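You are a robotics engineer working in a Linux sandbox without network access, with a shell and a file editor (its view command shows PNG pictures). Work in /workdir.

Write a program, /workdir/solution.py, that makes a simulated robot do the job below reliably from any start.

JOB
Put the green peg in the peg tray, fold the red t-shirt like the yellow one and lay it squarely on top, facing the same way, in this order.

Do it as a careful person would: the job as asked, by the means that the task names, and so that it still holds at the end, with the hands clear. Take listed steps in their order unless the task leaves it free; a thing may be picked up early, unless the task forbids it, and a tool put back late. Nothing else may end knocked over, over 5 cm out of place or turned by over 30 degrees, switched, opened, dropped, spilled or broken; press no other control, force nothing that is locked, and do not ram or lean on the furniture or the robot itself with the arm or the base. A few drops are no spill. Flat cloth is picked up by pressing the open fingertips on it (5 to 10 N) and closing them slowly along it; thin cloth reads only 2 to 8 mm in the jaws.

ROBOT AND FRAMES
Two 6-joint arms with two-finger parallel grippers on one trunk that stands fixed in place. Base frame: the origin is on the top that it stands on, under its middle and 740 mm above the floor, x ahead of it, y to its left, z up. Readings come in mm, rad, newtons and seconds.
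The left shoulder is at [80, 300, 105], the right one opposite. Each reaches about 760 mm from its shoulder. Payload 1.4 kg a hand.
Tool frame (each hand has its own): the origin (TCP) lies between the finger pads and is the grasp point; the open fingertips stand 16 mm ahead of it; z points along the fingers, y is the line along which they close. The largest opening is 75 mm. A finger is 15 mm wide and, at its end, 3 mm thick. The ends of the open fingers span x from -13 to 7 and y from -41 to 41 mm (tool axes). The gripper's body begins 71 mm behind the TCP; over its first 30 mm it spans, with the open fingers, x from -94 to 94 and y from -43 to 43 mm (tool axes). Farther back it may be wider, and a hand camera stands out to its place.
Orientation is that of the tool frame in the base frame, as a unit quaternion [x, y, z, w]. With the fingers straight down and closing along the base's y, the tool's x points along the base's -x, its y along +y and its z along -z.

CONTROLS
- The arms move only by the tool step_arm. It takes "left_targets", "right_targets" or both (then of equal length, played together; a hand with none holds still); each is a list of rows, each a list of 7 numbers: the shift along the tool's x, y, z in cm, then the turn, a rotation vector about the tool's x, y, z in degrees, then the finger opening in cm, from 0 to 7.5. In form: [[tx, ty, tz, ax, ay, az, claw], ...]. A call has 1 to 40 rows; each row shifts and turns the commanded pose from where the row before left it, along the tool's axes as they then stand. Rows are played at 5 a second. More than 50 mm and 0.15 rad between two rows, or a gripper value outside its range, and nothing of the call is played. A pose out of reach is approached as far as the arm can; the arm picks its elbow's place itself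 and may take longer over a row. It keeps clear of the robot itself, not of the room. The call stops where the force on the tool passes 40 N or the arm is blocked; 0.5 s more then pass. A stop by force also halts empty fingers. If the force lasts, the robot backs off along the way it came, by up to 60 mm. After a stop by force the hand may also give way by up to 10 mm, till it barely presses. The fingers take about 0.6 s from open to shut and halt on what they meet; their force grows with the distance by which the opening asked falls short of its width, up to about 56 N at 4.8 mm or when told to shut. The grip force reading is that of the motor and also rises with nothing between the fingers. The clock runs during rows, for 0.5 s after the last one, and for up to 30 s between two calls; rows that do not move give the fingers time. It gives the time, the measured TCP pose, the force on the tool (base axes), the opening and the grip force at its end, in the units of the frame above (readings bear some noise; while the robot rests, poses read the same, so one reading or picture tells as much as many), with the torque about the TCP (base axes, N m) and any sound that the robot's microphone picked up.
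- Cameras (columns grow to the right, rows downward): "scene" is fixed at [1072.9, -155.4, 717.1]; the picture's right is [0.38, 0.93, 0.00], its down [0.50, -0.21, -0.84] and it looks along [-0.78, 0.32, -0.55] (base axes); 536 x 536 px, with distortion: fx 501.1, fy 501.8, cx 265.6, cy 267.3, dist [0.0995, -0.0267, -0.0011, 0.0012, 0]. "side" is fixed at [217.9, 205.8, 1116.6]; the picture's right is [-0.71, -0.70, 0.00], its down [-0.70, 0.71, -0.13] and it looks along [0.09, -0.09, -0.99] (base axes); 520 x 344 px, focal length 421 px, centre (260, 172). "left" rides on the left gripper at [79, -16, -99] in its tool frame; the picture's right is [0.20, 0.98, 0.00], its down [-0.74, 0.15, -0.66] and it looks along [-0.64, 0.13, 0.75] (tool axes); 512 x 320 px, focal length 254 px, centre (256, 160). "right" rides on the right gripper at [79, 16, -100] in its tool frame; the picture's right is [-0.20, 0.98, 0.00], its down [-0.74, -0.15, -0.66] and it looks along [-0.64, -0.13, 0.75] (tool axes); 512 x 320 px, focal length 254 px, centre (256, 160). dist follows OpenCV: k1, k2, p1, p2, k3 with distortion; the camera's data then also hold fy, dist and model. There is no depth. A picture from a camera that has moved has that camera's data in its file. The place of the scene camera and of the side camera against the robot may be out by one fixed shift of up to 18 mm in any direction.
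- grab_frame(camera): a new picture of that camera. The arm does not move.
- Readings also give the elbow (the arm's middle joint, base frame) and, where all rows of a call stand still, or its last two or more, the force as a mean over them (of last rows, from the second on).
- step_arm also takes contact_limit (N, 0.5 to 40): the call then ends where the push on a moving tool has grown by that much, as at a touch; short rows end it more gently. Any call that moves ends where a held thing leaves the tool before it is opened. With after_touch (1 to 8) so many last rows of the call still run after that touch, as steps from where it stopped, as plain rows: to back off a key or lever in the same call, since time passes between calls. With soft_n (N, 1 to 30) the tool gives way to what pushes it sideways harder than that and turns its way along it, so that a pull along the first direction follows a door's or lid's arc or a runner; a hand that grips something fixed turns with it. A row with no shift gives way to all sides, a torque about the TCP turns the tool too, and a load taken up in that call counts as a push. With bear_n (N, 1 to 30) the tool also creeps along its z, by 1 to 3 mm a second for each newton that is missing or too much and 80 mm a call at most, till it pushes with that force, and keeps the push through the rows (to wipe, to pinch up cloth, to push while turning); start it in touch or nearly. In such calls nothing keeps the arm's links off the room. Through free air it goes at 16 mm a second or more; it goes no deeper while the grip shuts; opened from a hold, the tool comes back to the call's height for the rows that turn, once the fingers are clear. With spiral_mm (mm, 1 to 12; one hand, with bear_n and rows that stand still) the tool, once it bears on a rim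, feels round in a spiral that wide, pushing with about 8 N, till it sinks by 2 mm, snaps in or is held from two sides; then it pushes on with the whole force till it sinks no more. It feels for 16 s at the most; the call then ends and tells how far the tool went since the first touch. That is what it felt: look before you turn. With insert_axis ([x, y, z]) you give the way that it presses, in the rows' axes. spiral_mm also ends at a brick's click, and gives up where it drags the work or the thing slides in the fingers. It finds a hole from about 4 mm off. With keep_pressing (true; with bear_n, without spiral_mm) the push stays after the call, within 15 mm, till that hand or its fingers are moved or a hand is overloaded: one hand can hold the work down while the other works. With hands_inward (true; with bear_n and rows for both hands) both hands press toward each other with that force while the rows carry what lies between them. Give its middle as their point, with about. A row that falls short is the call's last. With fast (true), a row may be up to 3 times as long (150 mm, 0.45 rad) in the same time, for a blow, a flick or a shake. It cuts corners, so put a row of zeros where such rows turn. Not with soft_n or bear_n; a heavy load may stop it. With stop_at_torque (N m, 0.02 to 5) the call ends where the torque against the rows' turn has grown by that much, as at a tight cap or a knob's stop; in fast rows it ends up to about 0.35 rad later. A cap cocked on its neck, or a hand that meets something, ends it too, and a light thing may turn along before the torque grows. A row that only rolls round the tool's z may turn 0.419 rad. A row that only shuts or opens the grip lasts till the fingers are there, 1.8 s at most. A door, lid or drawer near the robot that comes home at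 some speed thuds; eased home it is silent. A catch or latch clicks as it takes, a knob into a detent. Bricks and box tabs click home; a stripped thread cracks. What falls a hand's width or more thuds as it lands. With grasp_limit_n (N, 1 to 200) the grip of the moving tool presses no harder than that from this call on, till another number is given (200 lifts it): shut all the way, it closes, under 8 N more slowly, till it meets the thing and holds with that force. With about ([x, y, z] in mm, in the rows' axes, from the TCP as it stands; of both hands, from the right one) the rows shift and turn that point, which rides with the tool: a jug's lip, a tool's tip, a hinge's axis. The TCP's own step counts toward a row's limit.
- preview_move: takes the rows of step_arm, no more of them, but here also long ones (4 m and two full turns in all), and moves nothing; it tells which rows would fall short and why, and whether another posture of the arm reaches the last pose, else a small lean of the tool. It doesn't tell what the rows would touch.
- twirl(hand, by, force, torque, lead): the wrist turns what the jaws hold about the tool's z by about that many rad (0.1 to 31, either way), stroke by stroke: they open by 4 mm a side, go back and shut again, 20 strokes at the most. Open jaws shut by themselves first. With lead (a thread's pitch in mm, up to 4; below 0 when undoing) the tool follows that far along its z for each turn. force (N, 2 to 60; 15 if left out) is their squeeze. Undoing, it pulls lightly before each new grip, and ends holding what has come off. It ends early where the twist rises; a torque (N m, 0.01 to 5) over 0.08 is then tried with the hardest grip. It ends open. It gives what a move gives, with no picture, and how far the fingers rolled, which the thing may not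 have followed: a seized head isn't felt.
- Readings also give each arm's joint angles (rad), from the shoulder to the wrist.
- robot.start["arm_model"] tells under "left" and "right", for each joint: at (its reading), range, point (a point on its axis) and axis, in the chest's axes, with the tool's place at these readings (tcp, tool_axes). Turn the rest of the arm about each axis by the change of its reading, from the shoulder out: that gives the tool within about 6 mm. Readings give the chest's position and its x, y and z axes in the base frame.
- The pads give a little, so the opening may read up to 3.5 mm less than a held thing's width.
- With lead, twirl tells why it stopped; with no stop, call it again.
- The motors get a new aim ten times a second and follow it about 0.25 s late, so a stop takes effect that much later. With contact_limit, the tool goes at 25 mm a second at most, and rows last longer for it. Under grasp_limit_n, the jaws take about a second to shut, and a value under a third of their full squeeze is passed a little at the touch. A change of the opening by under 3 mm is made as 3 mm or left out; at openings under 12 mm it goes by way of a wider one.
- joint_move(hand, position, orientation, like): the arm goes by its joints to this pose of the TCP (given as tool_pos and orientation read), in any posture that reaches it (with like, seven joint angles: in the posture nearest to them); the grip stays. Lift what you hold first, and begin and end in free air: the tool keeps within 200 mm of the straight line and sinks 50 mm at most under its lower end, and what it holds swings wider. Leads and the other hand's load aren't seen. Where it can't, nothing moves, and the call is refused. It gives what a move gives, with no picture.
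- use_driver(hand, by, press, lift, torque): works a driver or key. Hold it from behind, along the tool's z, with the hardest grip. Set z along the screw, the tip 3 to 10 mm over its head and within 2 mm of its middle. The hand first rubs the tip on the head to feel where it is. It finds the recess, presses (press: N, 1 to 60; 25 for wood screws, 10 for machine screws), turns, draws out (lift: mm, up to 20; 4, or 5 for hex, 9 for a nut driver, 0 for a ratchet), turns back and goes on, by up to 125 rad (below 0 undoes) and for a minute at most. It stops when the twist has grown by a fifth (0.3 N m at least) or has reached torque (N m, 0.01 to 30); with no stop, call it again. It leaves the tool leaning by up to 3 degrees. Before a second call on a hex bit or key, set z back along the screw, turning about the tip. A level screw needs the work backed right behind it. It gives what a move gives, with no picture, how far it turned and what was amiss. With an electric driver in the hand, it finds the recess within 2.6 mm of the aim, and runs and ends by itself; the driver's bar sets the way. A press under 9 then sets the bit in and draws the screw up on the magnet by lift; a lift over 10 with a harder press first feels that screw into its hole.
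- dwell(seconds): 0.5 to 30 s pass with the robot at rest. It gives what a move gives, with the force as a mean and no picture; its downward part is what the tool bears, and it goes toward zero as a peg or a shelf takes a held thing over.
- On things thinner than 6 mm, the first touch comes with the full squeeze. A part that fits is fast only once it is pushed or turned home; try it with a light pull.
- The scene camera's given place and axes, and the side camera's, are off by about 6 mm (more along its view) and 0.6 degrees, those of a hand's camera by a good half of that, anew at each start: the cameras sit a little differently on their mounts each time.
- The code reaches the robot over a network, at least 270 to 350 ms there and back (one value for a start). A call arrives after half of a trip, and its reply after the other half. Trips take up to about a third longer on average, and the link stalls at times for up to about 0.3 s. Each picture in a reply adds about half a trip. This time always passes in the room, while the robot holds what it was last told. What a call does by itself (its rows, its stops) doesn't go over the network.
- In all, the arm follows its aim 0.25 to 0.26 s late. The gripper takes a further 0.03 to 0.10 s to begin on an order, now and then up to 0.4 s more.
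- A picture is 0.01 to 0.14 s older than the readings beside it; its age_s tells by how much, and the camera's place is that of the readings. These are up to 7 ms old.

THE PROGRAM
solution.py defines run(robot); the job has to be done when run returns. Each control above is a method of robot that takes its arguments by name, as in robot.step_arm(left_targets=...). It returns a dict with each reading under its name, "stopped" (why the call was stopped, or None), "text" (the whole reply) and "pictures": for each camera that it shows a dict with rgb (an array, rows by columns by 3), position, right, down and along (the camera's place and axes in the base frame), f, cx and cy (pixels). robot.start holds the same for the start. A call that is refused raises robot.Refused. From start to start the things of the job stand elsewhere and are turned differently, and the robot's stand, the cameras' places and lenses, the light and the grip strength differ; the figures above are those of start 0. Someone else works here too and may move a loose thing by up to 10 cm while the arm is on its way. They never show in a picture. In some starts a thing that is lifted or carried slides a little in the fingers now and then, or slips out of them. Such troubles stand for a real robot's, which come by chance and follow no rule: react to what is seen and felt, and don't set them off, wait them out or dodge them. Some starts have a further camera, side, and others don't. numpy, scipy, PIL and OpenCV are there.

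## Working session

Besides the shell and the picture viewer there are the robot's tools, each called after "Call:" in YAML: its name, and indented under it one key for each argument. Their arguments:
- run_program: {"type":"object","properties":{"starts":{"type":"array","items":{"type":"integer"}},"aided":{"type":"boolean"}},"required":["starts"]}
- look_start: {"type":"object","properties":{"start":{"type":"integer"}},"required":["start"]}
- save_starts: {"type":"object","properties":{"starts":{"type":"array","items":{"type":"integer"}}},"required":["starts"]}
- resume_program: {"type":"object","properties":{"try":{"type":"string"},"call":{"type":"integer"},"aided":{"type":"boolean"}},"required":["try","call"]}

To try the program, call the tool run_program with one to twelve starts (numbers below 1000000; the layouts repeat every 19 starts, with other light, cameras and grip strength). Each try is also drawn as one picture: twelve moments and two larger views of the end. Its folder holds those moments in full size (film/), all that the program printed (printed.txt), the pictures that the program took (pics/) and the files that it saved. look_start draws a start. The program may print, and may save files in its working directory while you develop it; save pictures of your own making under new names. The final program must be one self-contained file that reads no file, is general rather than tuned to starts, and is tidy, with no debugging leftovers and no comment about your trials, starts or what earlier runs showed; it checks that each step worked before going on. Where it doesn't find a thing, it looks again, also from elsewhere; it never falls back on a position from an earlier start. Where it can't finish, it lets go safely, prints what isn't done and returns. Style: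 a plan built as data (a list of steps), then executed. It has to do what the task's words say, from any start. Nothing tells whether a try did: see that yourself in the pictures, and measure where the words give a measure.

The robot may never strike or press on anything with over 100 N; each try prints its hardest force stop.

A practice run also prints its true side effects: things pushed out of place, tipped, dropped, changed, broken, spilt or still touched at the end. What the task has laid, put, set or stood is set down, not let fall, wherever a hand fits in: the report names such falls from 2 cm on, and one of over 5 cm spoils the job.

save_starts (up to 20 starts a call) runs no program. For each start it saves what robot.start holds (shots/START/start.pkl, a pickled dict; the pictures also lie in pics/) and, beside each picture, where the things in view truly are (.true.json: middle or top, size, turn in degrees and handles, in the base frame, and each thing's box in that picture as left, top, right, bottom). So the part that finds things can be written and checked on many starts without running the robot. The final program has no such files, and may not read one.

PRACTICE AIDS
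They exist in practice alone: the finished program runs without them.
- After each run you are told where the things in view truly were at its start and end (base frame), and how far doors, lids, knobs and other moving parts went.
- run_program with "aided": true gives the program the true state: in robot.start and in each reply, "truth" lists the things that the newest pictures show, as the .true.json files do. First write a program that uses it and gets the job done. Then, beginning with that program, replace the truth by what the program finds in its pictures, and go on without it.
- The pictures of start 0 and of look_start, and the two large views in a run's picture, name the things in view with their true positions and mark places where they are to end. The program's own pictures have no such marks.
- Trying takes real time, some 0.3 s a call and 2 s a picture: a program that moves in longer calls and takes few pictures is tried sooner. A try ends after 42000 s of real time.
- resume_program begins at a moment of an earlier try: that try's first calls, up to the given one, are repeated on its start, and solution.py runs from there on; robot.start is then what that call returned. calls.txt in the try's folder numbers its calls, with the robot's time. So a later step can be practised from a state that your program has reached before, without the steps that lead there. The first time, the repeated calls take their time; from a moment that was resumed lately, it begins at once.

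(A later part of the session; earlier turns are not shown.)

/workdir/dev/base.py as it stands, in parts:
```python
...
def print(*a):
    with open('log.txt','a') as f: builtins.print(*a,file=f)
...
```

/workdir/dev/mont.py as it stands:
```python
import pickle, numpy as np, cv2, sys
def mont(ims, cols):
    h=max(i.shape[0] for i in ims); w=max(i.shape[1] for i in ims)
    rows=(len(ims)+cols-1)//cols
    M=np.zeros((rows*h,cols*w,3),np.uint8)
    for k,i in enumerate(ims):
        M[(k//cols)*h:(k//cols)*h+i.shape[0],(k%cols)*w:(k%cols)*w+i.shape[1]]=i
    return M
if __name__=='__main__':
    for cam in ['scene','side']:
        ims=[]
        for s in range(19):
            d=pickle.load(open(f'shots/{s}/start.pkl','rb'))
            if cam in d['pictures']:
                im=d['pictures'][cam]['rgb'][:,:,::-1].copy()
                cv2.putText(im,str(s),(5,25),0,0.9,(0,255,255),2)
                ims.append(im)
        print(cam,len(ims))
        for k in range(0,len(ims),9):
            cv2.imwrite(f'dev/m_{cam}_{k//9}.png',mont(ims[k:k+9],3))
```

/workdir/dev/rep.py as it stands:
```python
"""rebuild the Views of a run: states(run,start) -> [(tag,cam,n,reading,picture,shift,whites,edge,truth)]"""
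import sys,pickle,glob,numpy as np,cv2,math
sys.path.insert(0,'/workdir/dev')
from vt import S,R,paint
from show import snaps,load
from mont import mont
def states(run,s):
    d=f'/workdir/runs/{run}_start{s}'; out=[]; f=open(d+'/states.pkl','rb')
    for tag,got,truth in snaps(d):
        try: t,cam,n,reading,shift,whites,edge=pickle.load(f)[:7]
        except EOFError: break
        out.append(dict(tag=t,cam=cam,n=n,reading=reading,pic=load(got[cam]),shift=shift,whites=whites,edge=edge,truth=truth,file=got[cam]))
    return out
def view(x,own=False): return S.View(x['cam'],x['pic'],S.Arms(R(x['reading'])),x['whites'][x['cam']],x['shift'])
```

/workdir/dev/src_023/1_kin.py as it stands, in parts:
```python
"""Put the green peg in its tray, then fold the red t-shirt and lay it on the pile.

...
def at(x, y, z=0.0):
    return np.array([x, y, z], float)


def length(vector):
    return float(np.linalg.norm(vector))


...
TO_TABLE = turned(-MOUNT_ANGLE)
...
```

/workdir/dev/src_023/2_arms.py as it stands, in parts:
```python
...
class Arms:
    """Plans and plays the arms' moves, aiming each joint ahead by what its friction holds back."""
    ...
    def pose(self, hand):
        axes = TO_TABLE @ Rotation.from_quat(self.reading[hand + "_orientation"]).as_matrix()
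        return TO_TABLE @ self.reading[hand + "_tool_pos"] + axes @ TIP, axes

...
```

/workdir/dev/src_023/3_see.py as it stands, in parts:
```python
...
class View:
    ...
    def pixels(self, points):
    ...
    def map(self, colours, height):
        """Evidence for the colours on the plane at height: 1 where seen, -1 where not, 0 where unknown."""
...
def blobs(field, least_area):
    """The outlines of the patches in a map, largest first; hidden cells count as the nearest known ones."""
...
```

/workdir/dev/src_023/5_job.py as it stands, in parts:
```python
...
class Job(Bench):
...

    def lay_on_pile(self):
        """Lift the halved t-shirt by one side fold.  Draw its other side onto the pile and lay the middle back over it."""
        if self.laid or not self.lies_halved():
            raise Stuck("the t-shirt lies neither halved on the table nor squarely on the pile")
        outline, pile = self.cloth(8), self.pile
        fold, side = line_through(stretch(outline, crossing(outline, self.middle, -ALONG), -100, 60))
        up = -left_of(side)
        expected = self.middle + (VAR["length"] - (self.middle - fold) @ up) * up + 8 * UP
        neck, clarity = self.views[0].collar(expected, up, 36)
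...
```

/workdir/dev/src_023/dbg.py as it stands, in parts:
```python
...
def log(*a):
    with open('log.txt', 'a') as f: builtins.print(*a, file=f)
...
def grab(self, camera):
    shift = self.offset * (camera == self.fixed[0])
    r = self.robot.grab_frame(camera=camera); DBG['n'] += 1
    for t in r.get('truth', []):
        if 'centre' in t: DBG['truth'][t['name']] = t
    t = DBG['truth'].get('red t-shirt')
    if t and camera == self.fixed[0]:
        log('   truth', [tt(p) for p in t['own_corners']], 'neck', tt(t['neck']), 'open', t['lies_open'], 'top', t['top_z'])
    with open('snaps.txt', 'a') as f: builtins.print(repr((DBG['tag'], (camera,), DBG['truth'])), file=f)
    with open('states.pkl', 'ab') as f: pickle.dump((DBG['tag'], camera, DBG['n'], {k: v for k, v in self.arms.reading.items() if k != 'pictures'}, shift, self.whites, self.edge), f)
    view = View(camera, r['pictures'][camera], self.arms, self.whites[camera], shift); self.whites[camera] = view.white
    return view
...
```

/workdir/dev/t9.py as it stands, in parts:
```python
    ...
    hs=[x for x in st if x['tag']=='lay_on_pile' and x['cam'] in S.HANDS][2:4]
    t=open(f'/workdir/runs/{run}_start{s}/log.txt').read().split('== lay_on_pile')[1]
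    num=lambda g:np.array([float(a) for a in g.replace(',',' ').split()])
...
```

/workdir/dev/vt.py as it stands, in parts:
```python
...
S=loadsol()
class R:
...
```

View /workdir/dev/o.png

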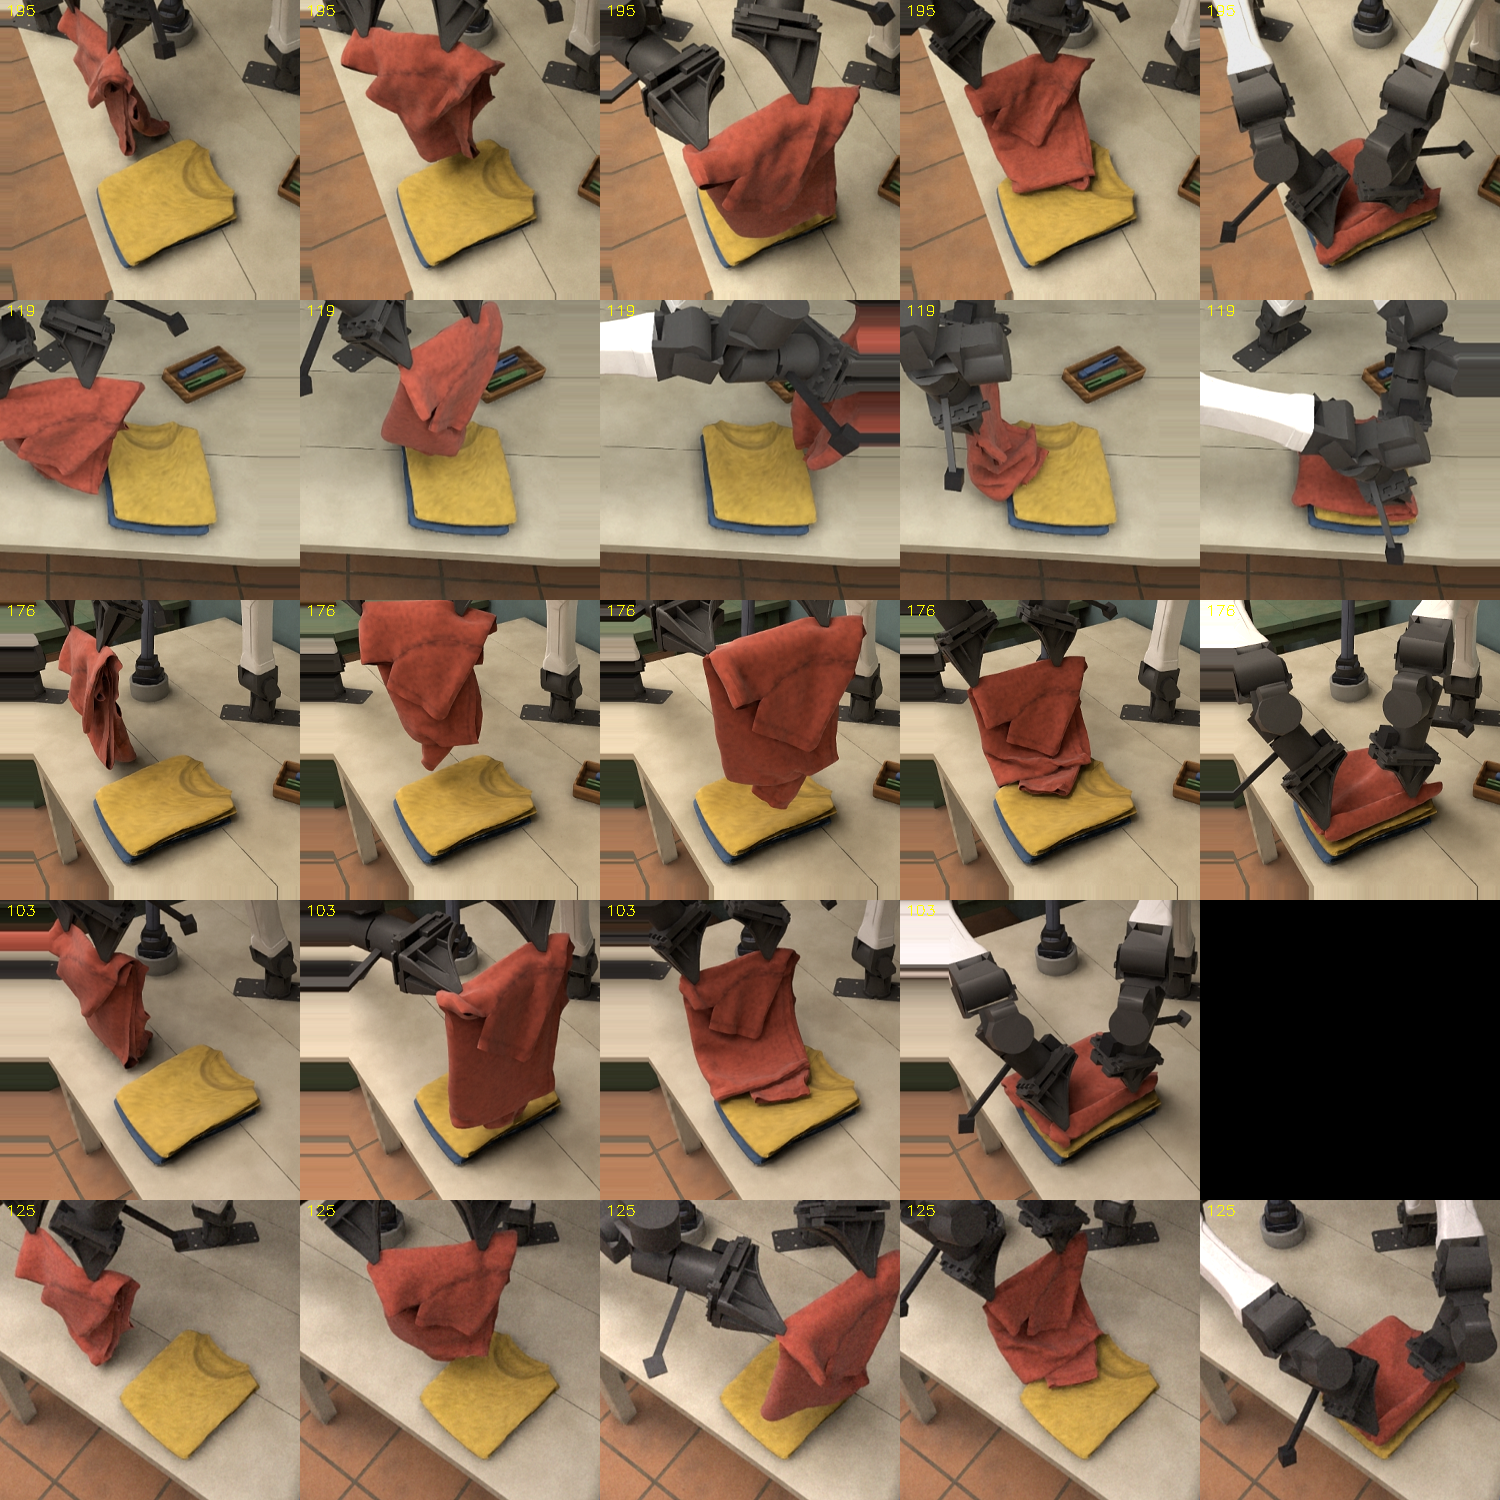

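```bash
cd /workdir; cat > dev/laypinch.py <<'E'
"""python3 dev/laypinch.py RUN starts: overview before the lay, and the hands' views, with the pinches marked"""
import sys,re; sys.path.insert(0,'/workdir/dev')
from rep import *
run,ss=sys.argv[1:3]; kw=dict(res=1.4,u0=20,u1=380,v0=-420,v1=0,z=6); ims=[]
for s in ss.split(','):
    st=states(run,s); L=open(f'/workdir/runs/{run}_start{s}/log.txt').read(); L=L[L.index('== lay_on_pile'):]
    m=re.search(r"pinch \{'right': \(array\(\[(.*?)\]\).*?'left': \(array\(\[(.*?)\]\).*?misses \{'left': array\(\[(.*?)\]\), 'right': array\(\[(.*?)\]\)",L)
    pr,pl,ml,mr=[np.array([float(x) for x in g.split(',')]) for g in m.groups()]
    hands=[i for i,x in enumerate(st) if x['tag']=='lay_on_pile' and x['cam'] in S.HANDS]
    ov=[x for x in st[:hands[0]] if x['cam']=='side' and x['tag']!='slab'][-1]
    for x in [ov]+[st[i] for i in hands[2:4]]:
        v=view(x); Vv,Uu=np.meshgrid(np.arange(kw['v1'],kw['v0'],-kw['res']),np.arange(kw['u0'],kw['u1'],kw['res']),indexing='ij')
        sh={'left':ml,'right':mr}.get(x['cam'],np.zeros(3))*S.FLAT
        im=cv2.remap(v.picture['rgb'][:,:,::-1].copy(),v.pixels(np.dstack([Uu,Vv,0*Uu+kw['z']])+sh),None,cv2.INTER_CUBIC)
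        im=np.uint8(np.clip(im*(190/max(60,np.percentile(im,90))),0,255))
        px=lambda p:(int((p[0]-kw['u0'])/kw['res']),int((kw['v1']-p[1])/kw['res']))
        for p in (pr,pl): cv2.circle(im,px(p),3,(255,255,0),-1)
        if x is ov:
            t=x['truth'].get('red t-shirt')
            for k,p in enumerate(t['own_corners']+[t['neck']]): cv2.putText(im,'0123n'[k],tuple(np.add(px(S.TO_TABLE@p),(-4,4)).tolist()),0,0.4,(0,255,0),1)
            ol=S.blobs(v.map(['red'],8),8000)[0]
        for p in ol[::6]: cv2.circle(im,px(p),1,(0,255,255),-1)
        cv2.putText(im,f"{s} {x['cam']} {sh[:2].round()}",(5,15),0,0.5,(0,255,255),1); ims.append(im)
cv2.imwrite('/workdir/dev/o.png',mont(ims,6))
E
python3 dev/laypinch.py 024 138,214,100,119,195,233,176,136,103,174
```

```text
(no output)
```

View /workdir/dev/o.png

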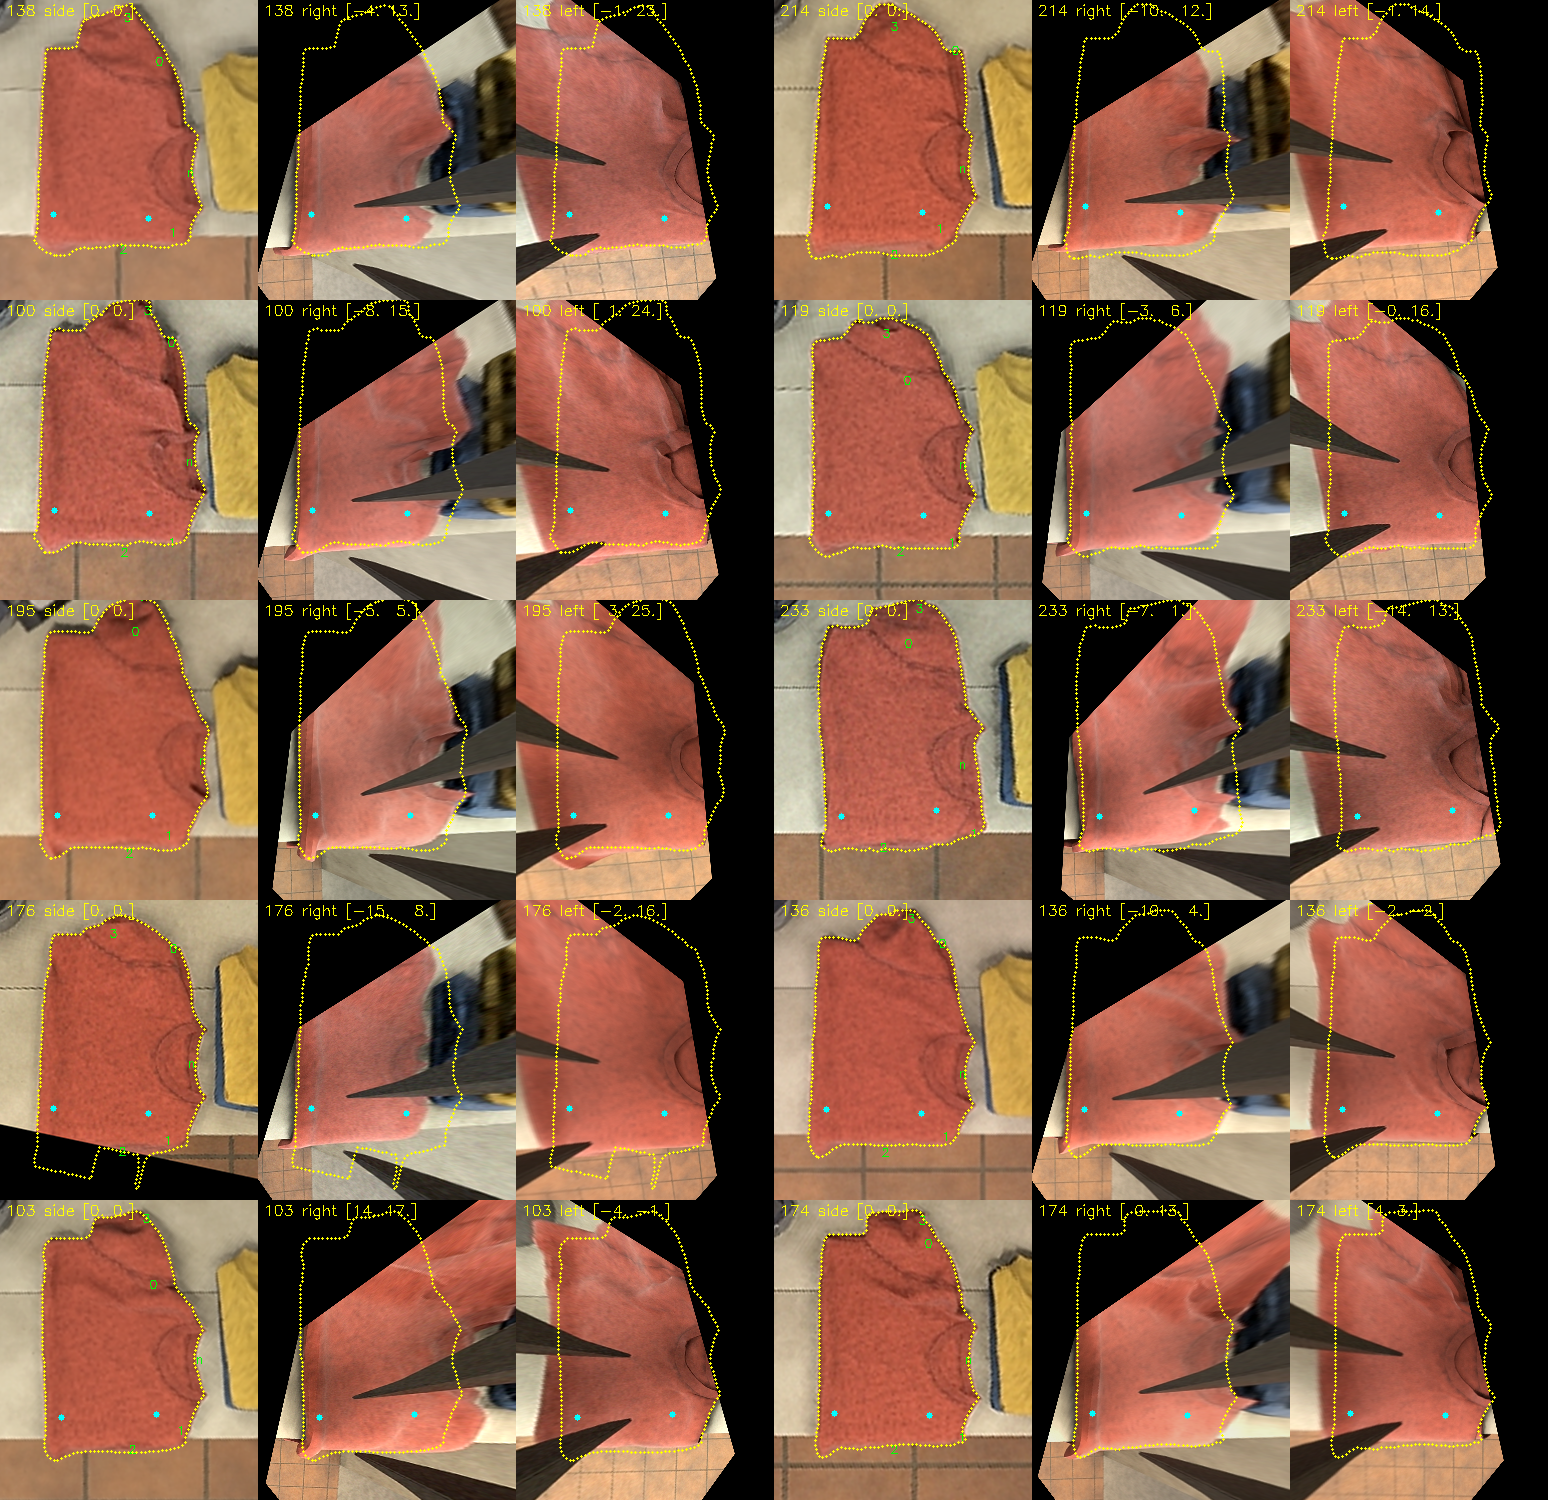

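```bash
cd /workdir; cat > dev/misstab.py <<'E'
import glob,re,numpy as np,collections
rows=collections.defaultdict(list)
for d in sorted(glob.glob('/workdir/runs/0[12][0124689]_start*')):
    run=d.split('/')[-1][:3]
    if run<'018' or run=='019': continue
    try: s=int(d.split('start')[1]); L=open(d+'/log.txt').read()
    except Exception: continue
    out=[]
    for tag in ('open_heap','spread','fold_in_half','lay_on_pile'):
        if '== '+tag not in L: out.append(' '*22); continue
        P=L[L.index('== '+tag):]
        m=re.search(r"misses \{'left': array\(\[(.*?)\]\), 'right': array\(\[(.*?)\]\)",P)
        if not m: out.append(' '*22); continue
        l,r=[np.array([float(x) for x in g.split(',')]) for g in m.groups()]
        out.append('L%4d%4d R%4d%4d  |'%(l[0],l[1],r[0],r[1]))
    m=re.search(r"there \{'left': array\(\[(.*?)\]\), 'right': array\(\[(.*?)\]\)",L)
    if m:
        l,r=[np.array([float(x) for x in g.split(',')]) for g in m.groups()]; out.append('L%4d%4d%4d R%4d%4d%4d'%(*l,*r))
    rows[s%19].append('%2d %s %4d '%(s%19,run,s)+' '.join(out))
for k in sorted(rows): print('\n'.join(rows[k]))
E
python3 dev/misstab.py
```

```text
 0 018   76 L  -4   0 R   4   5  | L  -2   0 R  14   3  | L  -8  -1 R  10   4  | L  -8  -8 R  14   4  |
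 0 020   95 L   0   2 R   6   9  | L   8   2 R  14   6  | L   2   0 R  15   9  | L  -2  -3 R  16  11  | L -12  10  -2 R  -6  -8   3
 1 018   77 L   0  -4 R  -4 -11  | L   4  -2 R  -9  -1  | L  -4  -3 R  -6  -5  | L  -2   0 R  -6   0  |
 1 021  115 L   5   7 R   0 -13  | L  13  -1 R  -2  -6  | L  14  -2 R   0  -6  | L   9 -16 R   0   1  | L   6   2  -2 R  -4 -20  -7
 1 022  134 L  -3  -1 R  -4 -11  | L   3  -3 R -11  -2  | L  -6  -4 R  -7  -7  | L  -9   1 R  -9   5  | L  -4   4   0 R  -8 -16  -6
 2 018   78 L   3   2 R  -4   0  | L   7  -1 R   4  12  | L   2  -1 R  -2   6  | L   0   3 R   4  10  |
 2 020   97 L   5   7 R   0   5  | L   2  12 R   0  13  | L  -6   2 R  -8  12  | L  -7   8 R  -3  21  | L   0   0   0 R  -8  -8  -2
 2 021  116 L   3   0 R   0  -7  | L   4  -2 R   0   5  | L  -4   1 R  -1   0  | L  -1   5 R  -1  11  | L   2   2   0 R  -2 -18  -2
 3 018   79 L   7   3 R   1  -5  | L   6   0 R   3   0  | L   6   3 R   2   3  | L   7   4 R   5  11  |
 3 020   98 L -13   2 R  -4  -9  | L   1   2 R  -1  -3  | L   4  -3 R  -2  -6  | L   2  -6 R  -1  -1  | L   0   2  -1 R  -4 -10  -1
 3 022  136 L  -9   2 R  -8  -6  | L   1  -1 R  -8  -6  | L  -2  -3 R  -4   0  | L   0  -6 R   2  -2  | L   0  -4  -3 R  -6  -2  -2
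 3 024  136 L -10   4 R -10  -6  | L   3   0 R  -9  -4  | L   2  -3 R  -5  -9  | L  -2  -1 R -10   3  | L  -4   2  -2 R  -6 -20  -1
 3 024  174 L  -6   2 R   1  -3  | L   2   4 R   5   6  | L   4   4 R  -2   2  | L   4   3 R   0  13  | L  -2   6  -2 R  -8 -14  -1
 4 018   80 L  -3  -3 R  -2   5  | L   2  -2 R   0   3  | L  -2  -5 R   1   9  | L -12 -14 R  -1  -1  |
 4 021  118 L   0   4 R   4   5  | L   3  -1 R  10   5  | L  -2  -2 R  13  11  | L  -3   0 R   9   4  | L   2   8   3 R  14   4   0
 4 022  137 L   0  -9 R   0  -2  | L   8  -4 R   3  -3  | L  -2  -7 R   8  -2  | L  -4 -13 R   6   3  | L   8   2   2 R  10  -8   0
 5 020  100 L   0   2 R  -6  -9  | L   0   0 R  -8 -11  | L   0   0 R  -8  -2  | L   1   1 R  -7  -4  | L  -8  -2  -3 R  -8 -18  -4
 5 021  119 L   3   9 R -10 -13  | L   1   2 R  -6  -8  | L   2   2 R   1  -3  | L   1  24 R  -1   3  | L -10   2  -3 R  -4 -12  -3
 5 022  138 L  -2  13 R  -6  -6  | L   0   4 R  -3  -6  | L  -4   6 R  -6  -2  | L   3  24 R  -2  11  | L -14   2  -4 R -10  -6  -6
 5 022  157 L  -3  -1 R -14 -10  | L -16  -8 R -12 -10  | L -10  -6 R -16  -8  | L -11   5 R -12  13  | L  -8   2  -2 R -16 -16  -2
 5 024  100 L  -2   2 R  -8  -9  | L  -4  -1 R -12 -11  | L   0   1 R -10  -2  | L   0  24 R  -8  15  | L -10  -4  -3 R -10 -18  -4
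 5 024  119 L   3   9 R  -6  -6  | L  -2   4 R  -3  -8  | L  -4   4 R   0  -2  | L   0  16 R  -3   6  | L -10   2  -4 R  -4 -10  -4
 5 024  138 L   0  13 R  -6  -6  | L  -2   2 R  -4 -10  | L   0   7 R  -6  -4  | L   0  22 R  -4  13  | L -12   4  -3 R  -4  -8  -4
 5 024  176 L  -2   5 R -10 -13  | L  -6  -5 R -14  -8  | L  -4   0 R -16  -8  | L  -2  15 R -15   7  | L  -6   4  -3 R -16 -20  -3
 5 024  195 L   0  13 R -10  -9  | L   0   6 R  -5  -3  | L   2  11 R  -4  -4  | L   3  24 R  -5   5  | L  -8   0  -3 R  -4 -12  -4
 5 024  214 L  -2   7 R -16  -8  | L  -2  -5 R -12  -7  | L   6   1 R -10  -6  | L   0  14 R -10  12  | L  -8   4  -3 R  -8 -16  -3
 5 024  233 L  -8   4 R -12  -8  | L -14  -7 R -11 -14  | L -14   1 R   0 -10  | L -14  12 R  -6   0  | L -10  -2  -2 R -12 -16  -4
 6 020  101 L   2   4 R  -4 -12  | L   2   2 R -11   7  | L   2   3 R -13   0  | L   2   4 R -11   9  | L  -4   8   0 R -12 -16  -8
 6 021  120 L   2   0 R  -2 -14  | L   2  -2 R  -6  -1  | L   0   1 R  -8  -2  | L   2   1 R  -7  12  | L  -4   8  -1 R  -6 -14  -8
 6 022  139 L   0   6 R  -4  -8  | L  -2  -1 R  -4  -1  | L  -4   1 R  -4   1  | L   1  10 R  -4   9  | L  -6   4   0 R  -4  -6  -7
 7 020  102 L   1   2 R  -2   5  | L  11  -3 R  10  -1  | L  12  -4 R   3  13  | L   0   0 R  11   9  | L -16  -6 -13 R  -8  -8  16
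 7 021  121 L  -1  -2 R  -6   9  | L   6   6 R   7   4  | L   0  -3 R   4  14  | L  -2   0 R   6   8  | L  -2  -4  -3 R   8   0  13
 7 022  140 L   3   0 R  -3  13  | L   6   0 R   9   0  | L  10  -3 R   4   7  | L   7  -1 R   6  -5  | L  -6   2  -4 R   0  -6  14
 8 018   84 L   1   2 R  -4   3  | L   7  -5 R   4  20  | L  -4   0 R   2  12  | L  -4   3 R   9  23  |
 8 020  103 L   3   7 R  18  -1  | L  13  -9 R  23  19  | L  12 -10 R  10  14  | L   6 -12 R  19   8  | L -14  16   0 R  -4   0   3
 8 022  141 L   2  -2 R   8   3  | L   6  -3 R  13  16  | L   2  -2 R  14  12  | L   0  -1 R  17  15  | L   0  -2   0 R   2  -6   3
 8 024  103 L   5   1 R   4   7  | L   2   0 R   9  18  | L  -4   0 R  10  12  | L  -3   0 R  14  17  | L  -2   8   0 R   0  -6   3
 9 020  104 L  16 -15 R  17  -5  | L  10 -28 R  26 -22  | L   2 -30 R  25 -12  | L  -2 -33 R  20 -15  | L   6 -22   1 R  22 -18   5
 9 022  142 L  11  -6 R  10   7  | L  10  -6 R  17   6  | L  -2  -9 R  14  11  | L  -3 -19 R  17   9  | L   6   4   2 R   6  -4   6
10 020  105 L   2  -5 R   0   9  | L   8  -2 R   6   4  | L   8  -3 R   7   7  | L   0   0 R   7   4  | L   2   0  -2 R   2  -4   6
11 020  106 L   3   7 R   2  -9  | L  11   2 R  -2  13  | L   8  -5 R   0   6  | L   4  -2 R   1  12  | L   0   8   0 R  -6 -14  -7
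11 021  125 L   3   0 R   4   2  | L   9  -1 R   0   6  | L   6  -5 R   0   0  | L   0  -1 R   3  11  | L   2   6   0 R  -4 -12  -7
11 022  144 L   5   0 R   4  -5  | L  10  -1 R   1  11  | L   6  -5 R  -3  -1  | L   3   0 R   0  12  | L   0   4   0 R -10 -16  -7
11 024  125 L   3   0 R   4   2  | L  13  -1 R   0   7  | L   4  -3 R   0   0  | L   0  -1 R   3  12  | L   6  14 -12 R  -4 -16 -22
12 018   88 L   0   7 R  -6  -2  | L   0   2 R   0   0  | L  -6   3 R  -2   7  | L  -5   5 R   0   5  |
12 021  126 L  -1  -3 R  -6   0  | L   0   0 R  -3  -2  | L  -2  -3 R  -8   3  | L -10 -12 R  -5   7  | L  -8   2  -1 R  -8 -12   0
13 018   89 L   0   3 R   2  11  | L   7   0 R  16  18  | L   6  -3 R  16   8  | L   0  -5 R  15  10  |
13 021  127 L  -4   5 R  -5   9  | L  -2  -1 R   2  18  | L  -8  -7 R   2  12  | L -11   1 R   3  14  | L  -8   0   0 R  -6  -4   9
13 022  146 L  -2   5 R   4  11  | L  -2  -5 R  12  14  | L  -8  -4 R  16  12  | L -10   3 R  10  14  | L  -6   0   0 R   2  -2   8
13 024  127 L  -3  -1 R   2  11  | L  -2   8 R   8  16  | L -10  -5 R   2  12  | L -11   3 R   6  13  | L  -6   0   0 R   0   0   9
14 018   90 L   5   1 R   4  -9  | L   4   0 R   0  -2  | L   4   0 R   4   0  | L   4  12 R   1   8  |
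14 020  109 L   5  -4 R   2  -7  | L  13 -11 R   0  -2  | L  12  -6 R   0   0  | L   7   6 R   6   5  | L  -2   4   0 R  -6 -12  -6
15 018   91 L  -2   0 R   0   5  | L   5  -1 R   6  17  | L   0  -3 R   6   8  | L  -4  -1 R   7   2  |
15 021  129 L   2   0 R   8   4  | L   6   0 R  12  12  | L   2   0 R  10   6  | L   2  -3 R  14   7  | L  -2  10   0 R   6  -4   2
16 018   92 L  -2   0 R  10  17  | L  -2  -5 R  23  30  | L  -2   0 R  20   8  |                       
16 021  130 L   2  -4 R  16  13  | L   4   0 R  29  21  | L   2  -1 R  16  23  | L  -2  -5 R  19  13  | L   4   6  -1 R   6   0  16
17 018   93 L   0  -5 R  -2   0  | L  10  -2 R  -2   1  | L   0  -4 R  -2  -2  | L   0  -2 R  -2   9  |
17 021  131 L  -6   0 R   0   3  | L   5  -9 R   3  -4  | L   2  -6 R   9   0  | L -13   0 R   5   4  | L  -4  10   1 R   6 -44  -4
17 022  131 L  -4   2 R   4   4  | L   7   2 R   3   5  | L   2   2 R   2   4  | L   1   8 R   6  19  | L   0   0   0 R   2 -14  -4
18 020  113 L -11  -3 R   8   9  | L   3  -7 R  19  13  | L   2  -2 R  10   8  | L   3   5 R  13  14  | L   0   0   0 R   6 -10   9
```

```bash
cd /workdir; python3 - <<'E'
import sys; sys.path.insert(0,'/workdir/dev')
from rep import *
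rows=[];W=390
for s in '138,214,100,119,233,136,174,127'.split(','):
    xs=[x for x in states('024',s) if x['tag']=='hang_lay' and x['cam']=='scene']
    ims=[]
    for x in xs[-3:-1]:
        v=view(x); c=S.at(370,-200,170)
        p=v.pixels(c[None])[0]; w=int(480*v.picture['f']/S.length(c-v.position))
        im=cv2.resize(cv2.getRectSubPix(v.picture['rgb'][:,:,::-1].copy(),(w,w),tuple(map(float,p))),(W,W),interpolation=cv2.INTER_CUBIC)
        im=np.uint8(np.clip(im*(190/np.percentile(im,85)),0,255)); cv2.putText(im,s,(5,15),0,0.5,(0,255,255),1); ims.append(im)
    rows+=ims
cv2.imwrite('/workdir/dev/o1.png',mont(rows,4))
E
```

```text
(no output)
```

View /workdir/dev/o1.png

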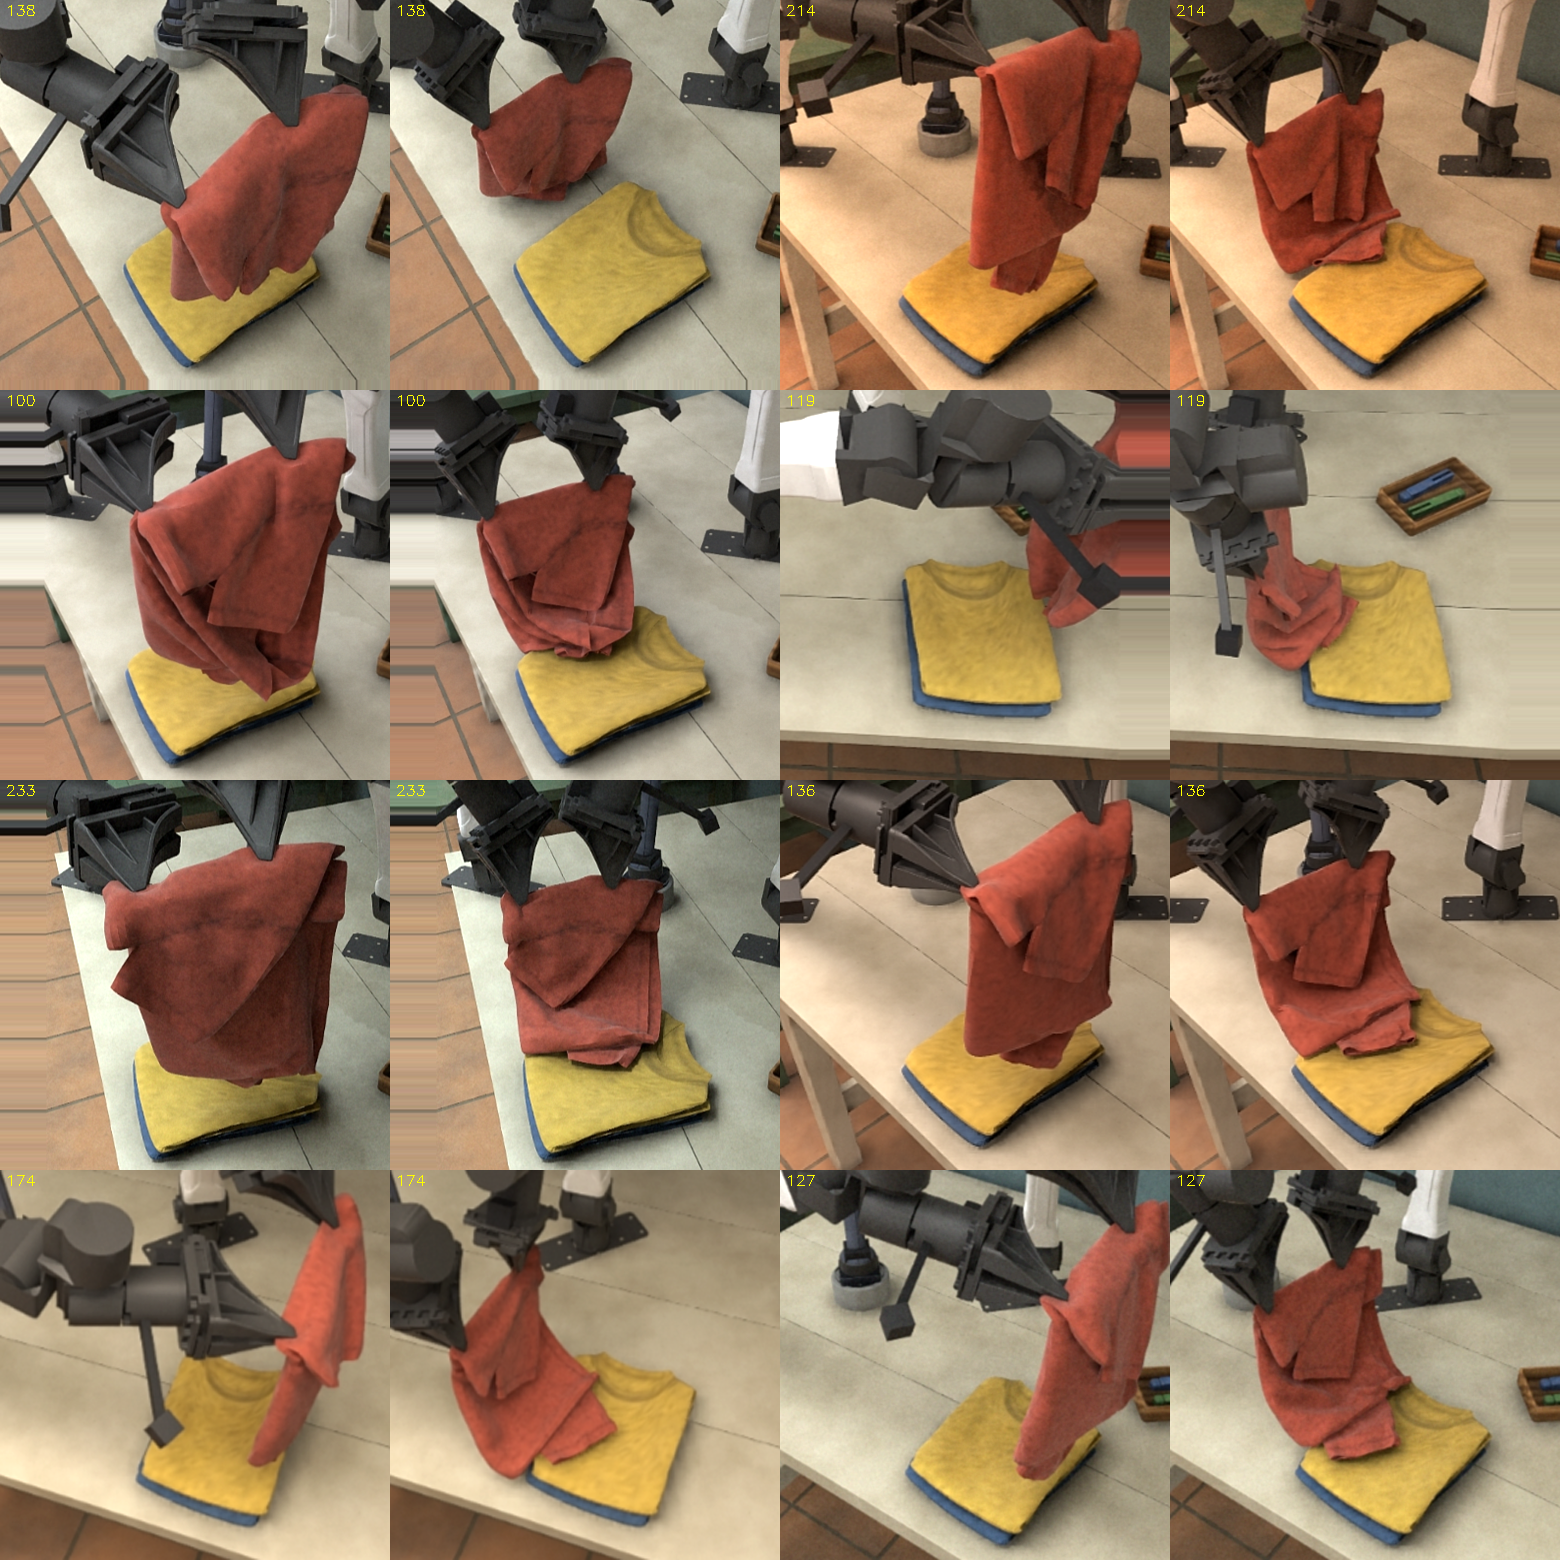

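```bash
cd /workdir; for d in runs/024_start* runs/022_start*; do s=${d#*start}; echo -n "${d:5:3} $s L$((s%19)) "; awk '/== lay_on_pile/{f=1} f' $d/log.txt | grep -m1 pinched | tr '\n' ' '; awk '/== lay_on_pile/{f=1} f' $d/log.txt | grep -m1 "RELEASE" | cut -c1-120;  done; python3 - <<'E'
import sys; sys.path.insert(0,'/workdir/dev')
from rep import *
rows=[];W=310
for s in '138,100,214,119,136'.split(','):
    xs=[x for x in states('024',s) if x['tag']=='hang_lay']
    ims=[]
    for cam,idx in (('scene',0),('side',0),('scene',1),('side',1),('side',-3)):
        x=[x for x in xs if x['cam']==cam][idx]
        v=view(x); a=S.Arms(R(x['reading'])); c=(a.pose('left')[0]+a.pose('right')[0])/2-S.at(0,0,110)
        p=v.pixels(c[None])[0]; w=int(420*v.picture['f']/S.length(c-v.position))
        im=cv2.resize(cv2.getRectSubPix(v.picture['rgb'][:,:,::-1].copy(),(w,w),tuple(map(float,p))),(W,W),interpolation=cv2.INTER_CUBIC)
        im=np.uint8(np.clip(im*(190/np.percentile(im,85)),0,255)); cv2.putText(im,s,(5,15),0,0.5,(0,255,255),1); ims.append(im)
    rows+=ims
cv2.imwrite('/workdir/dev/o1.png',mont(rows,5))
E
```

```text
024 100 L5    pinched [4.3, 4.6] deeper [0, 0]    RELEASE {'left': [68.0, 37.0, 65.0], 'right': [59.0, -96.0, 67.0]} [3.8, 3.2]
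024 103 L8    pinched [6.0, 6.2] deeper [0, 0]    RELEASE {'left': [72.0, 38.0, 65.0], 'right': [58.0, -72.0, 65.0]} [5.0, 4.2]
024 119 L5    pinched [4.8, 4.9] deeper [0, 15]    RELEASE {'left': [71.0, 30.0, 64.0], 'right': [59.0, -82.0, 73.0]} [4.8, 4.2]
024 125 L11    pinched [4.7, 6.2] deeper [0, 0]    RELEASE {'left': [70.0, 37.0, 65.0], 'right': [59.0, -77.0, 70.0]} [4.9, 3.1]
024 127 L13    pinched [6.4, 6.1] deeper [0, 0]    RELEASE {'left': [77.0, 44.0, 66.0], 'right': [61.0, -75.0, 67.0]} [4.5, 4.5]
024 136 L3    pinched [6.2, 5.7] deeper [0, 0]    RELEASE {'left': [72.0, 44.0, 68.0], 'right': [62.0, -79.0, 71.0]} [4.6, 4.5]
024 138 L5    pinched [5.0, 5.0] deeper [0, 15]    RELEASE {'left': [67.0, 28.0, 65.0], 'right': [64.0, -84.0, 72.0]} [3.9, 3.9]
024 174 L3    pinched [5.9, 5.5] deeper [0, 0]    RELEASE {'left': [68.0, 42.0, 66.0], 'right': [60.0, -77.0, 70.0]} [4.2, 4.0]
024 176 L5    pinched [5.5, 5.2] deeper [0, 0]    RELEASE {'left': [65.0, 45.0, 62.0], 'right': [59.0, -85.0, 68.0]} [4.1, 2.6]
024 195 L5    pinched [6.1, 5.8] deeper [0, 15]    RELEASE {'left': [71.0, 28.0, 65.0], 'right': [64.0, -87.0, 69.0]} [4.5, 4.2]
024 214 L5    pinched [4.8, 4.8] deeper [0, 0]    RELEASE {'left': [69.0, 46.0, 65.0], 'right': [61.0, -85.0, 76.0]} [4.1, 4.1]
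024 233 L5    pinched [4.1, 4.8] deeper [0, 15]    RELEASE {'left': [68.0, 23.0, 65.0], 'right': [64.0, -82.0, 79.0]} [4.1, 3.4]
022 131 L17    pinched [4.9, 5.8] deeper [0, 0]    RELEASE {'left': [71.0, 46.0, 67.0], 'right': [60.0, -78.0, 68.0]} [4.8, 3.9]
022 134 L1    pinched [3.6, 5.5] deeper [0, 0]    RELEASE {'left': [67.0, 48.0, 64.0], 'right': [65.0, -83.0, 74.0]} [4.2, 2.6]
022 136 L3    pinched [5.5, 7.4] deeper [8, 0]    RELEASE {'left': [68.0, 45.0, 64.0], 'right': [60.0, -79.0, 63.0]} [5.0, 3.5]
022 137 L4    pinched [4.8, 5.2] deeper [0, 0]    RELEASE {'left': [68.0, 46.0, 66.0], 'right': [61.0, -80.0, 69.0]} [4.1, 3.4]
022 138 L5    pinched [4.2, 4.5] deeper [0, 0]    RELEASE {'left': [67.0, 39.0, 69.0], 'right': [61.0, -92.0, 71.0]} [3.9, 2.8]
022 139 L6    pinched [5.2, 5.5] deeper [0, 0]    RELEASE {'left': [67.0, 47.0, 66.0], 'right': [62.0, -83.0, 65.0]} [4.1, 3.7]
022 140 L7    pinched [6.2, 5.1] deeper [0, 15]    RELEASE {'left': [66.0, 17.0, 71.0], 'right': [65.0, -87.0, 70.0]} [4.4, 4.4]
022 141 L8    pinched [5.7, 5.9] deeper [0, 0]    RELEASE {'left': [72.0, 50.0, 67.0], 'right': [65.0, -69.0, 68.0]} [4.8, 4.4]
022 142 L9    pinched [5.5, 6.2] deeper [0, 0]    RELEASE {'left': [70.0, 48.0, 67.0], 'right': [63.0, -73.0, 66.0]} [4.7, 4.3]
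022 144 L11    pinched [4.3, 8.4] deeper [0, 0]    RELEASE {'left': [70.0, 45.0, 66.0], 'right': [66.0, -84.0, 73.0]} [4.6, 3.8]
022 146 L13    pinched [4.8, 6.2] deeper [0, 0]    RELEASE {'left': [69.0, 45.0, 65.0], 'right': [62.0, -68.0, 68.0]} [4.6, 3.9]
022 157 L5    pinched [4.8, 5.1] deeper [0, 0]    RELEASE {'left': [67.0, 47.0, 66.0], 'right': [65.0, -75.0, 72.0]} [4.4, 4.1]
```

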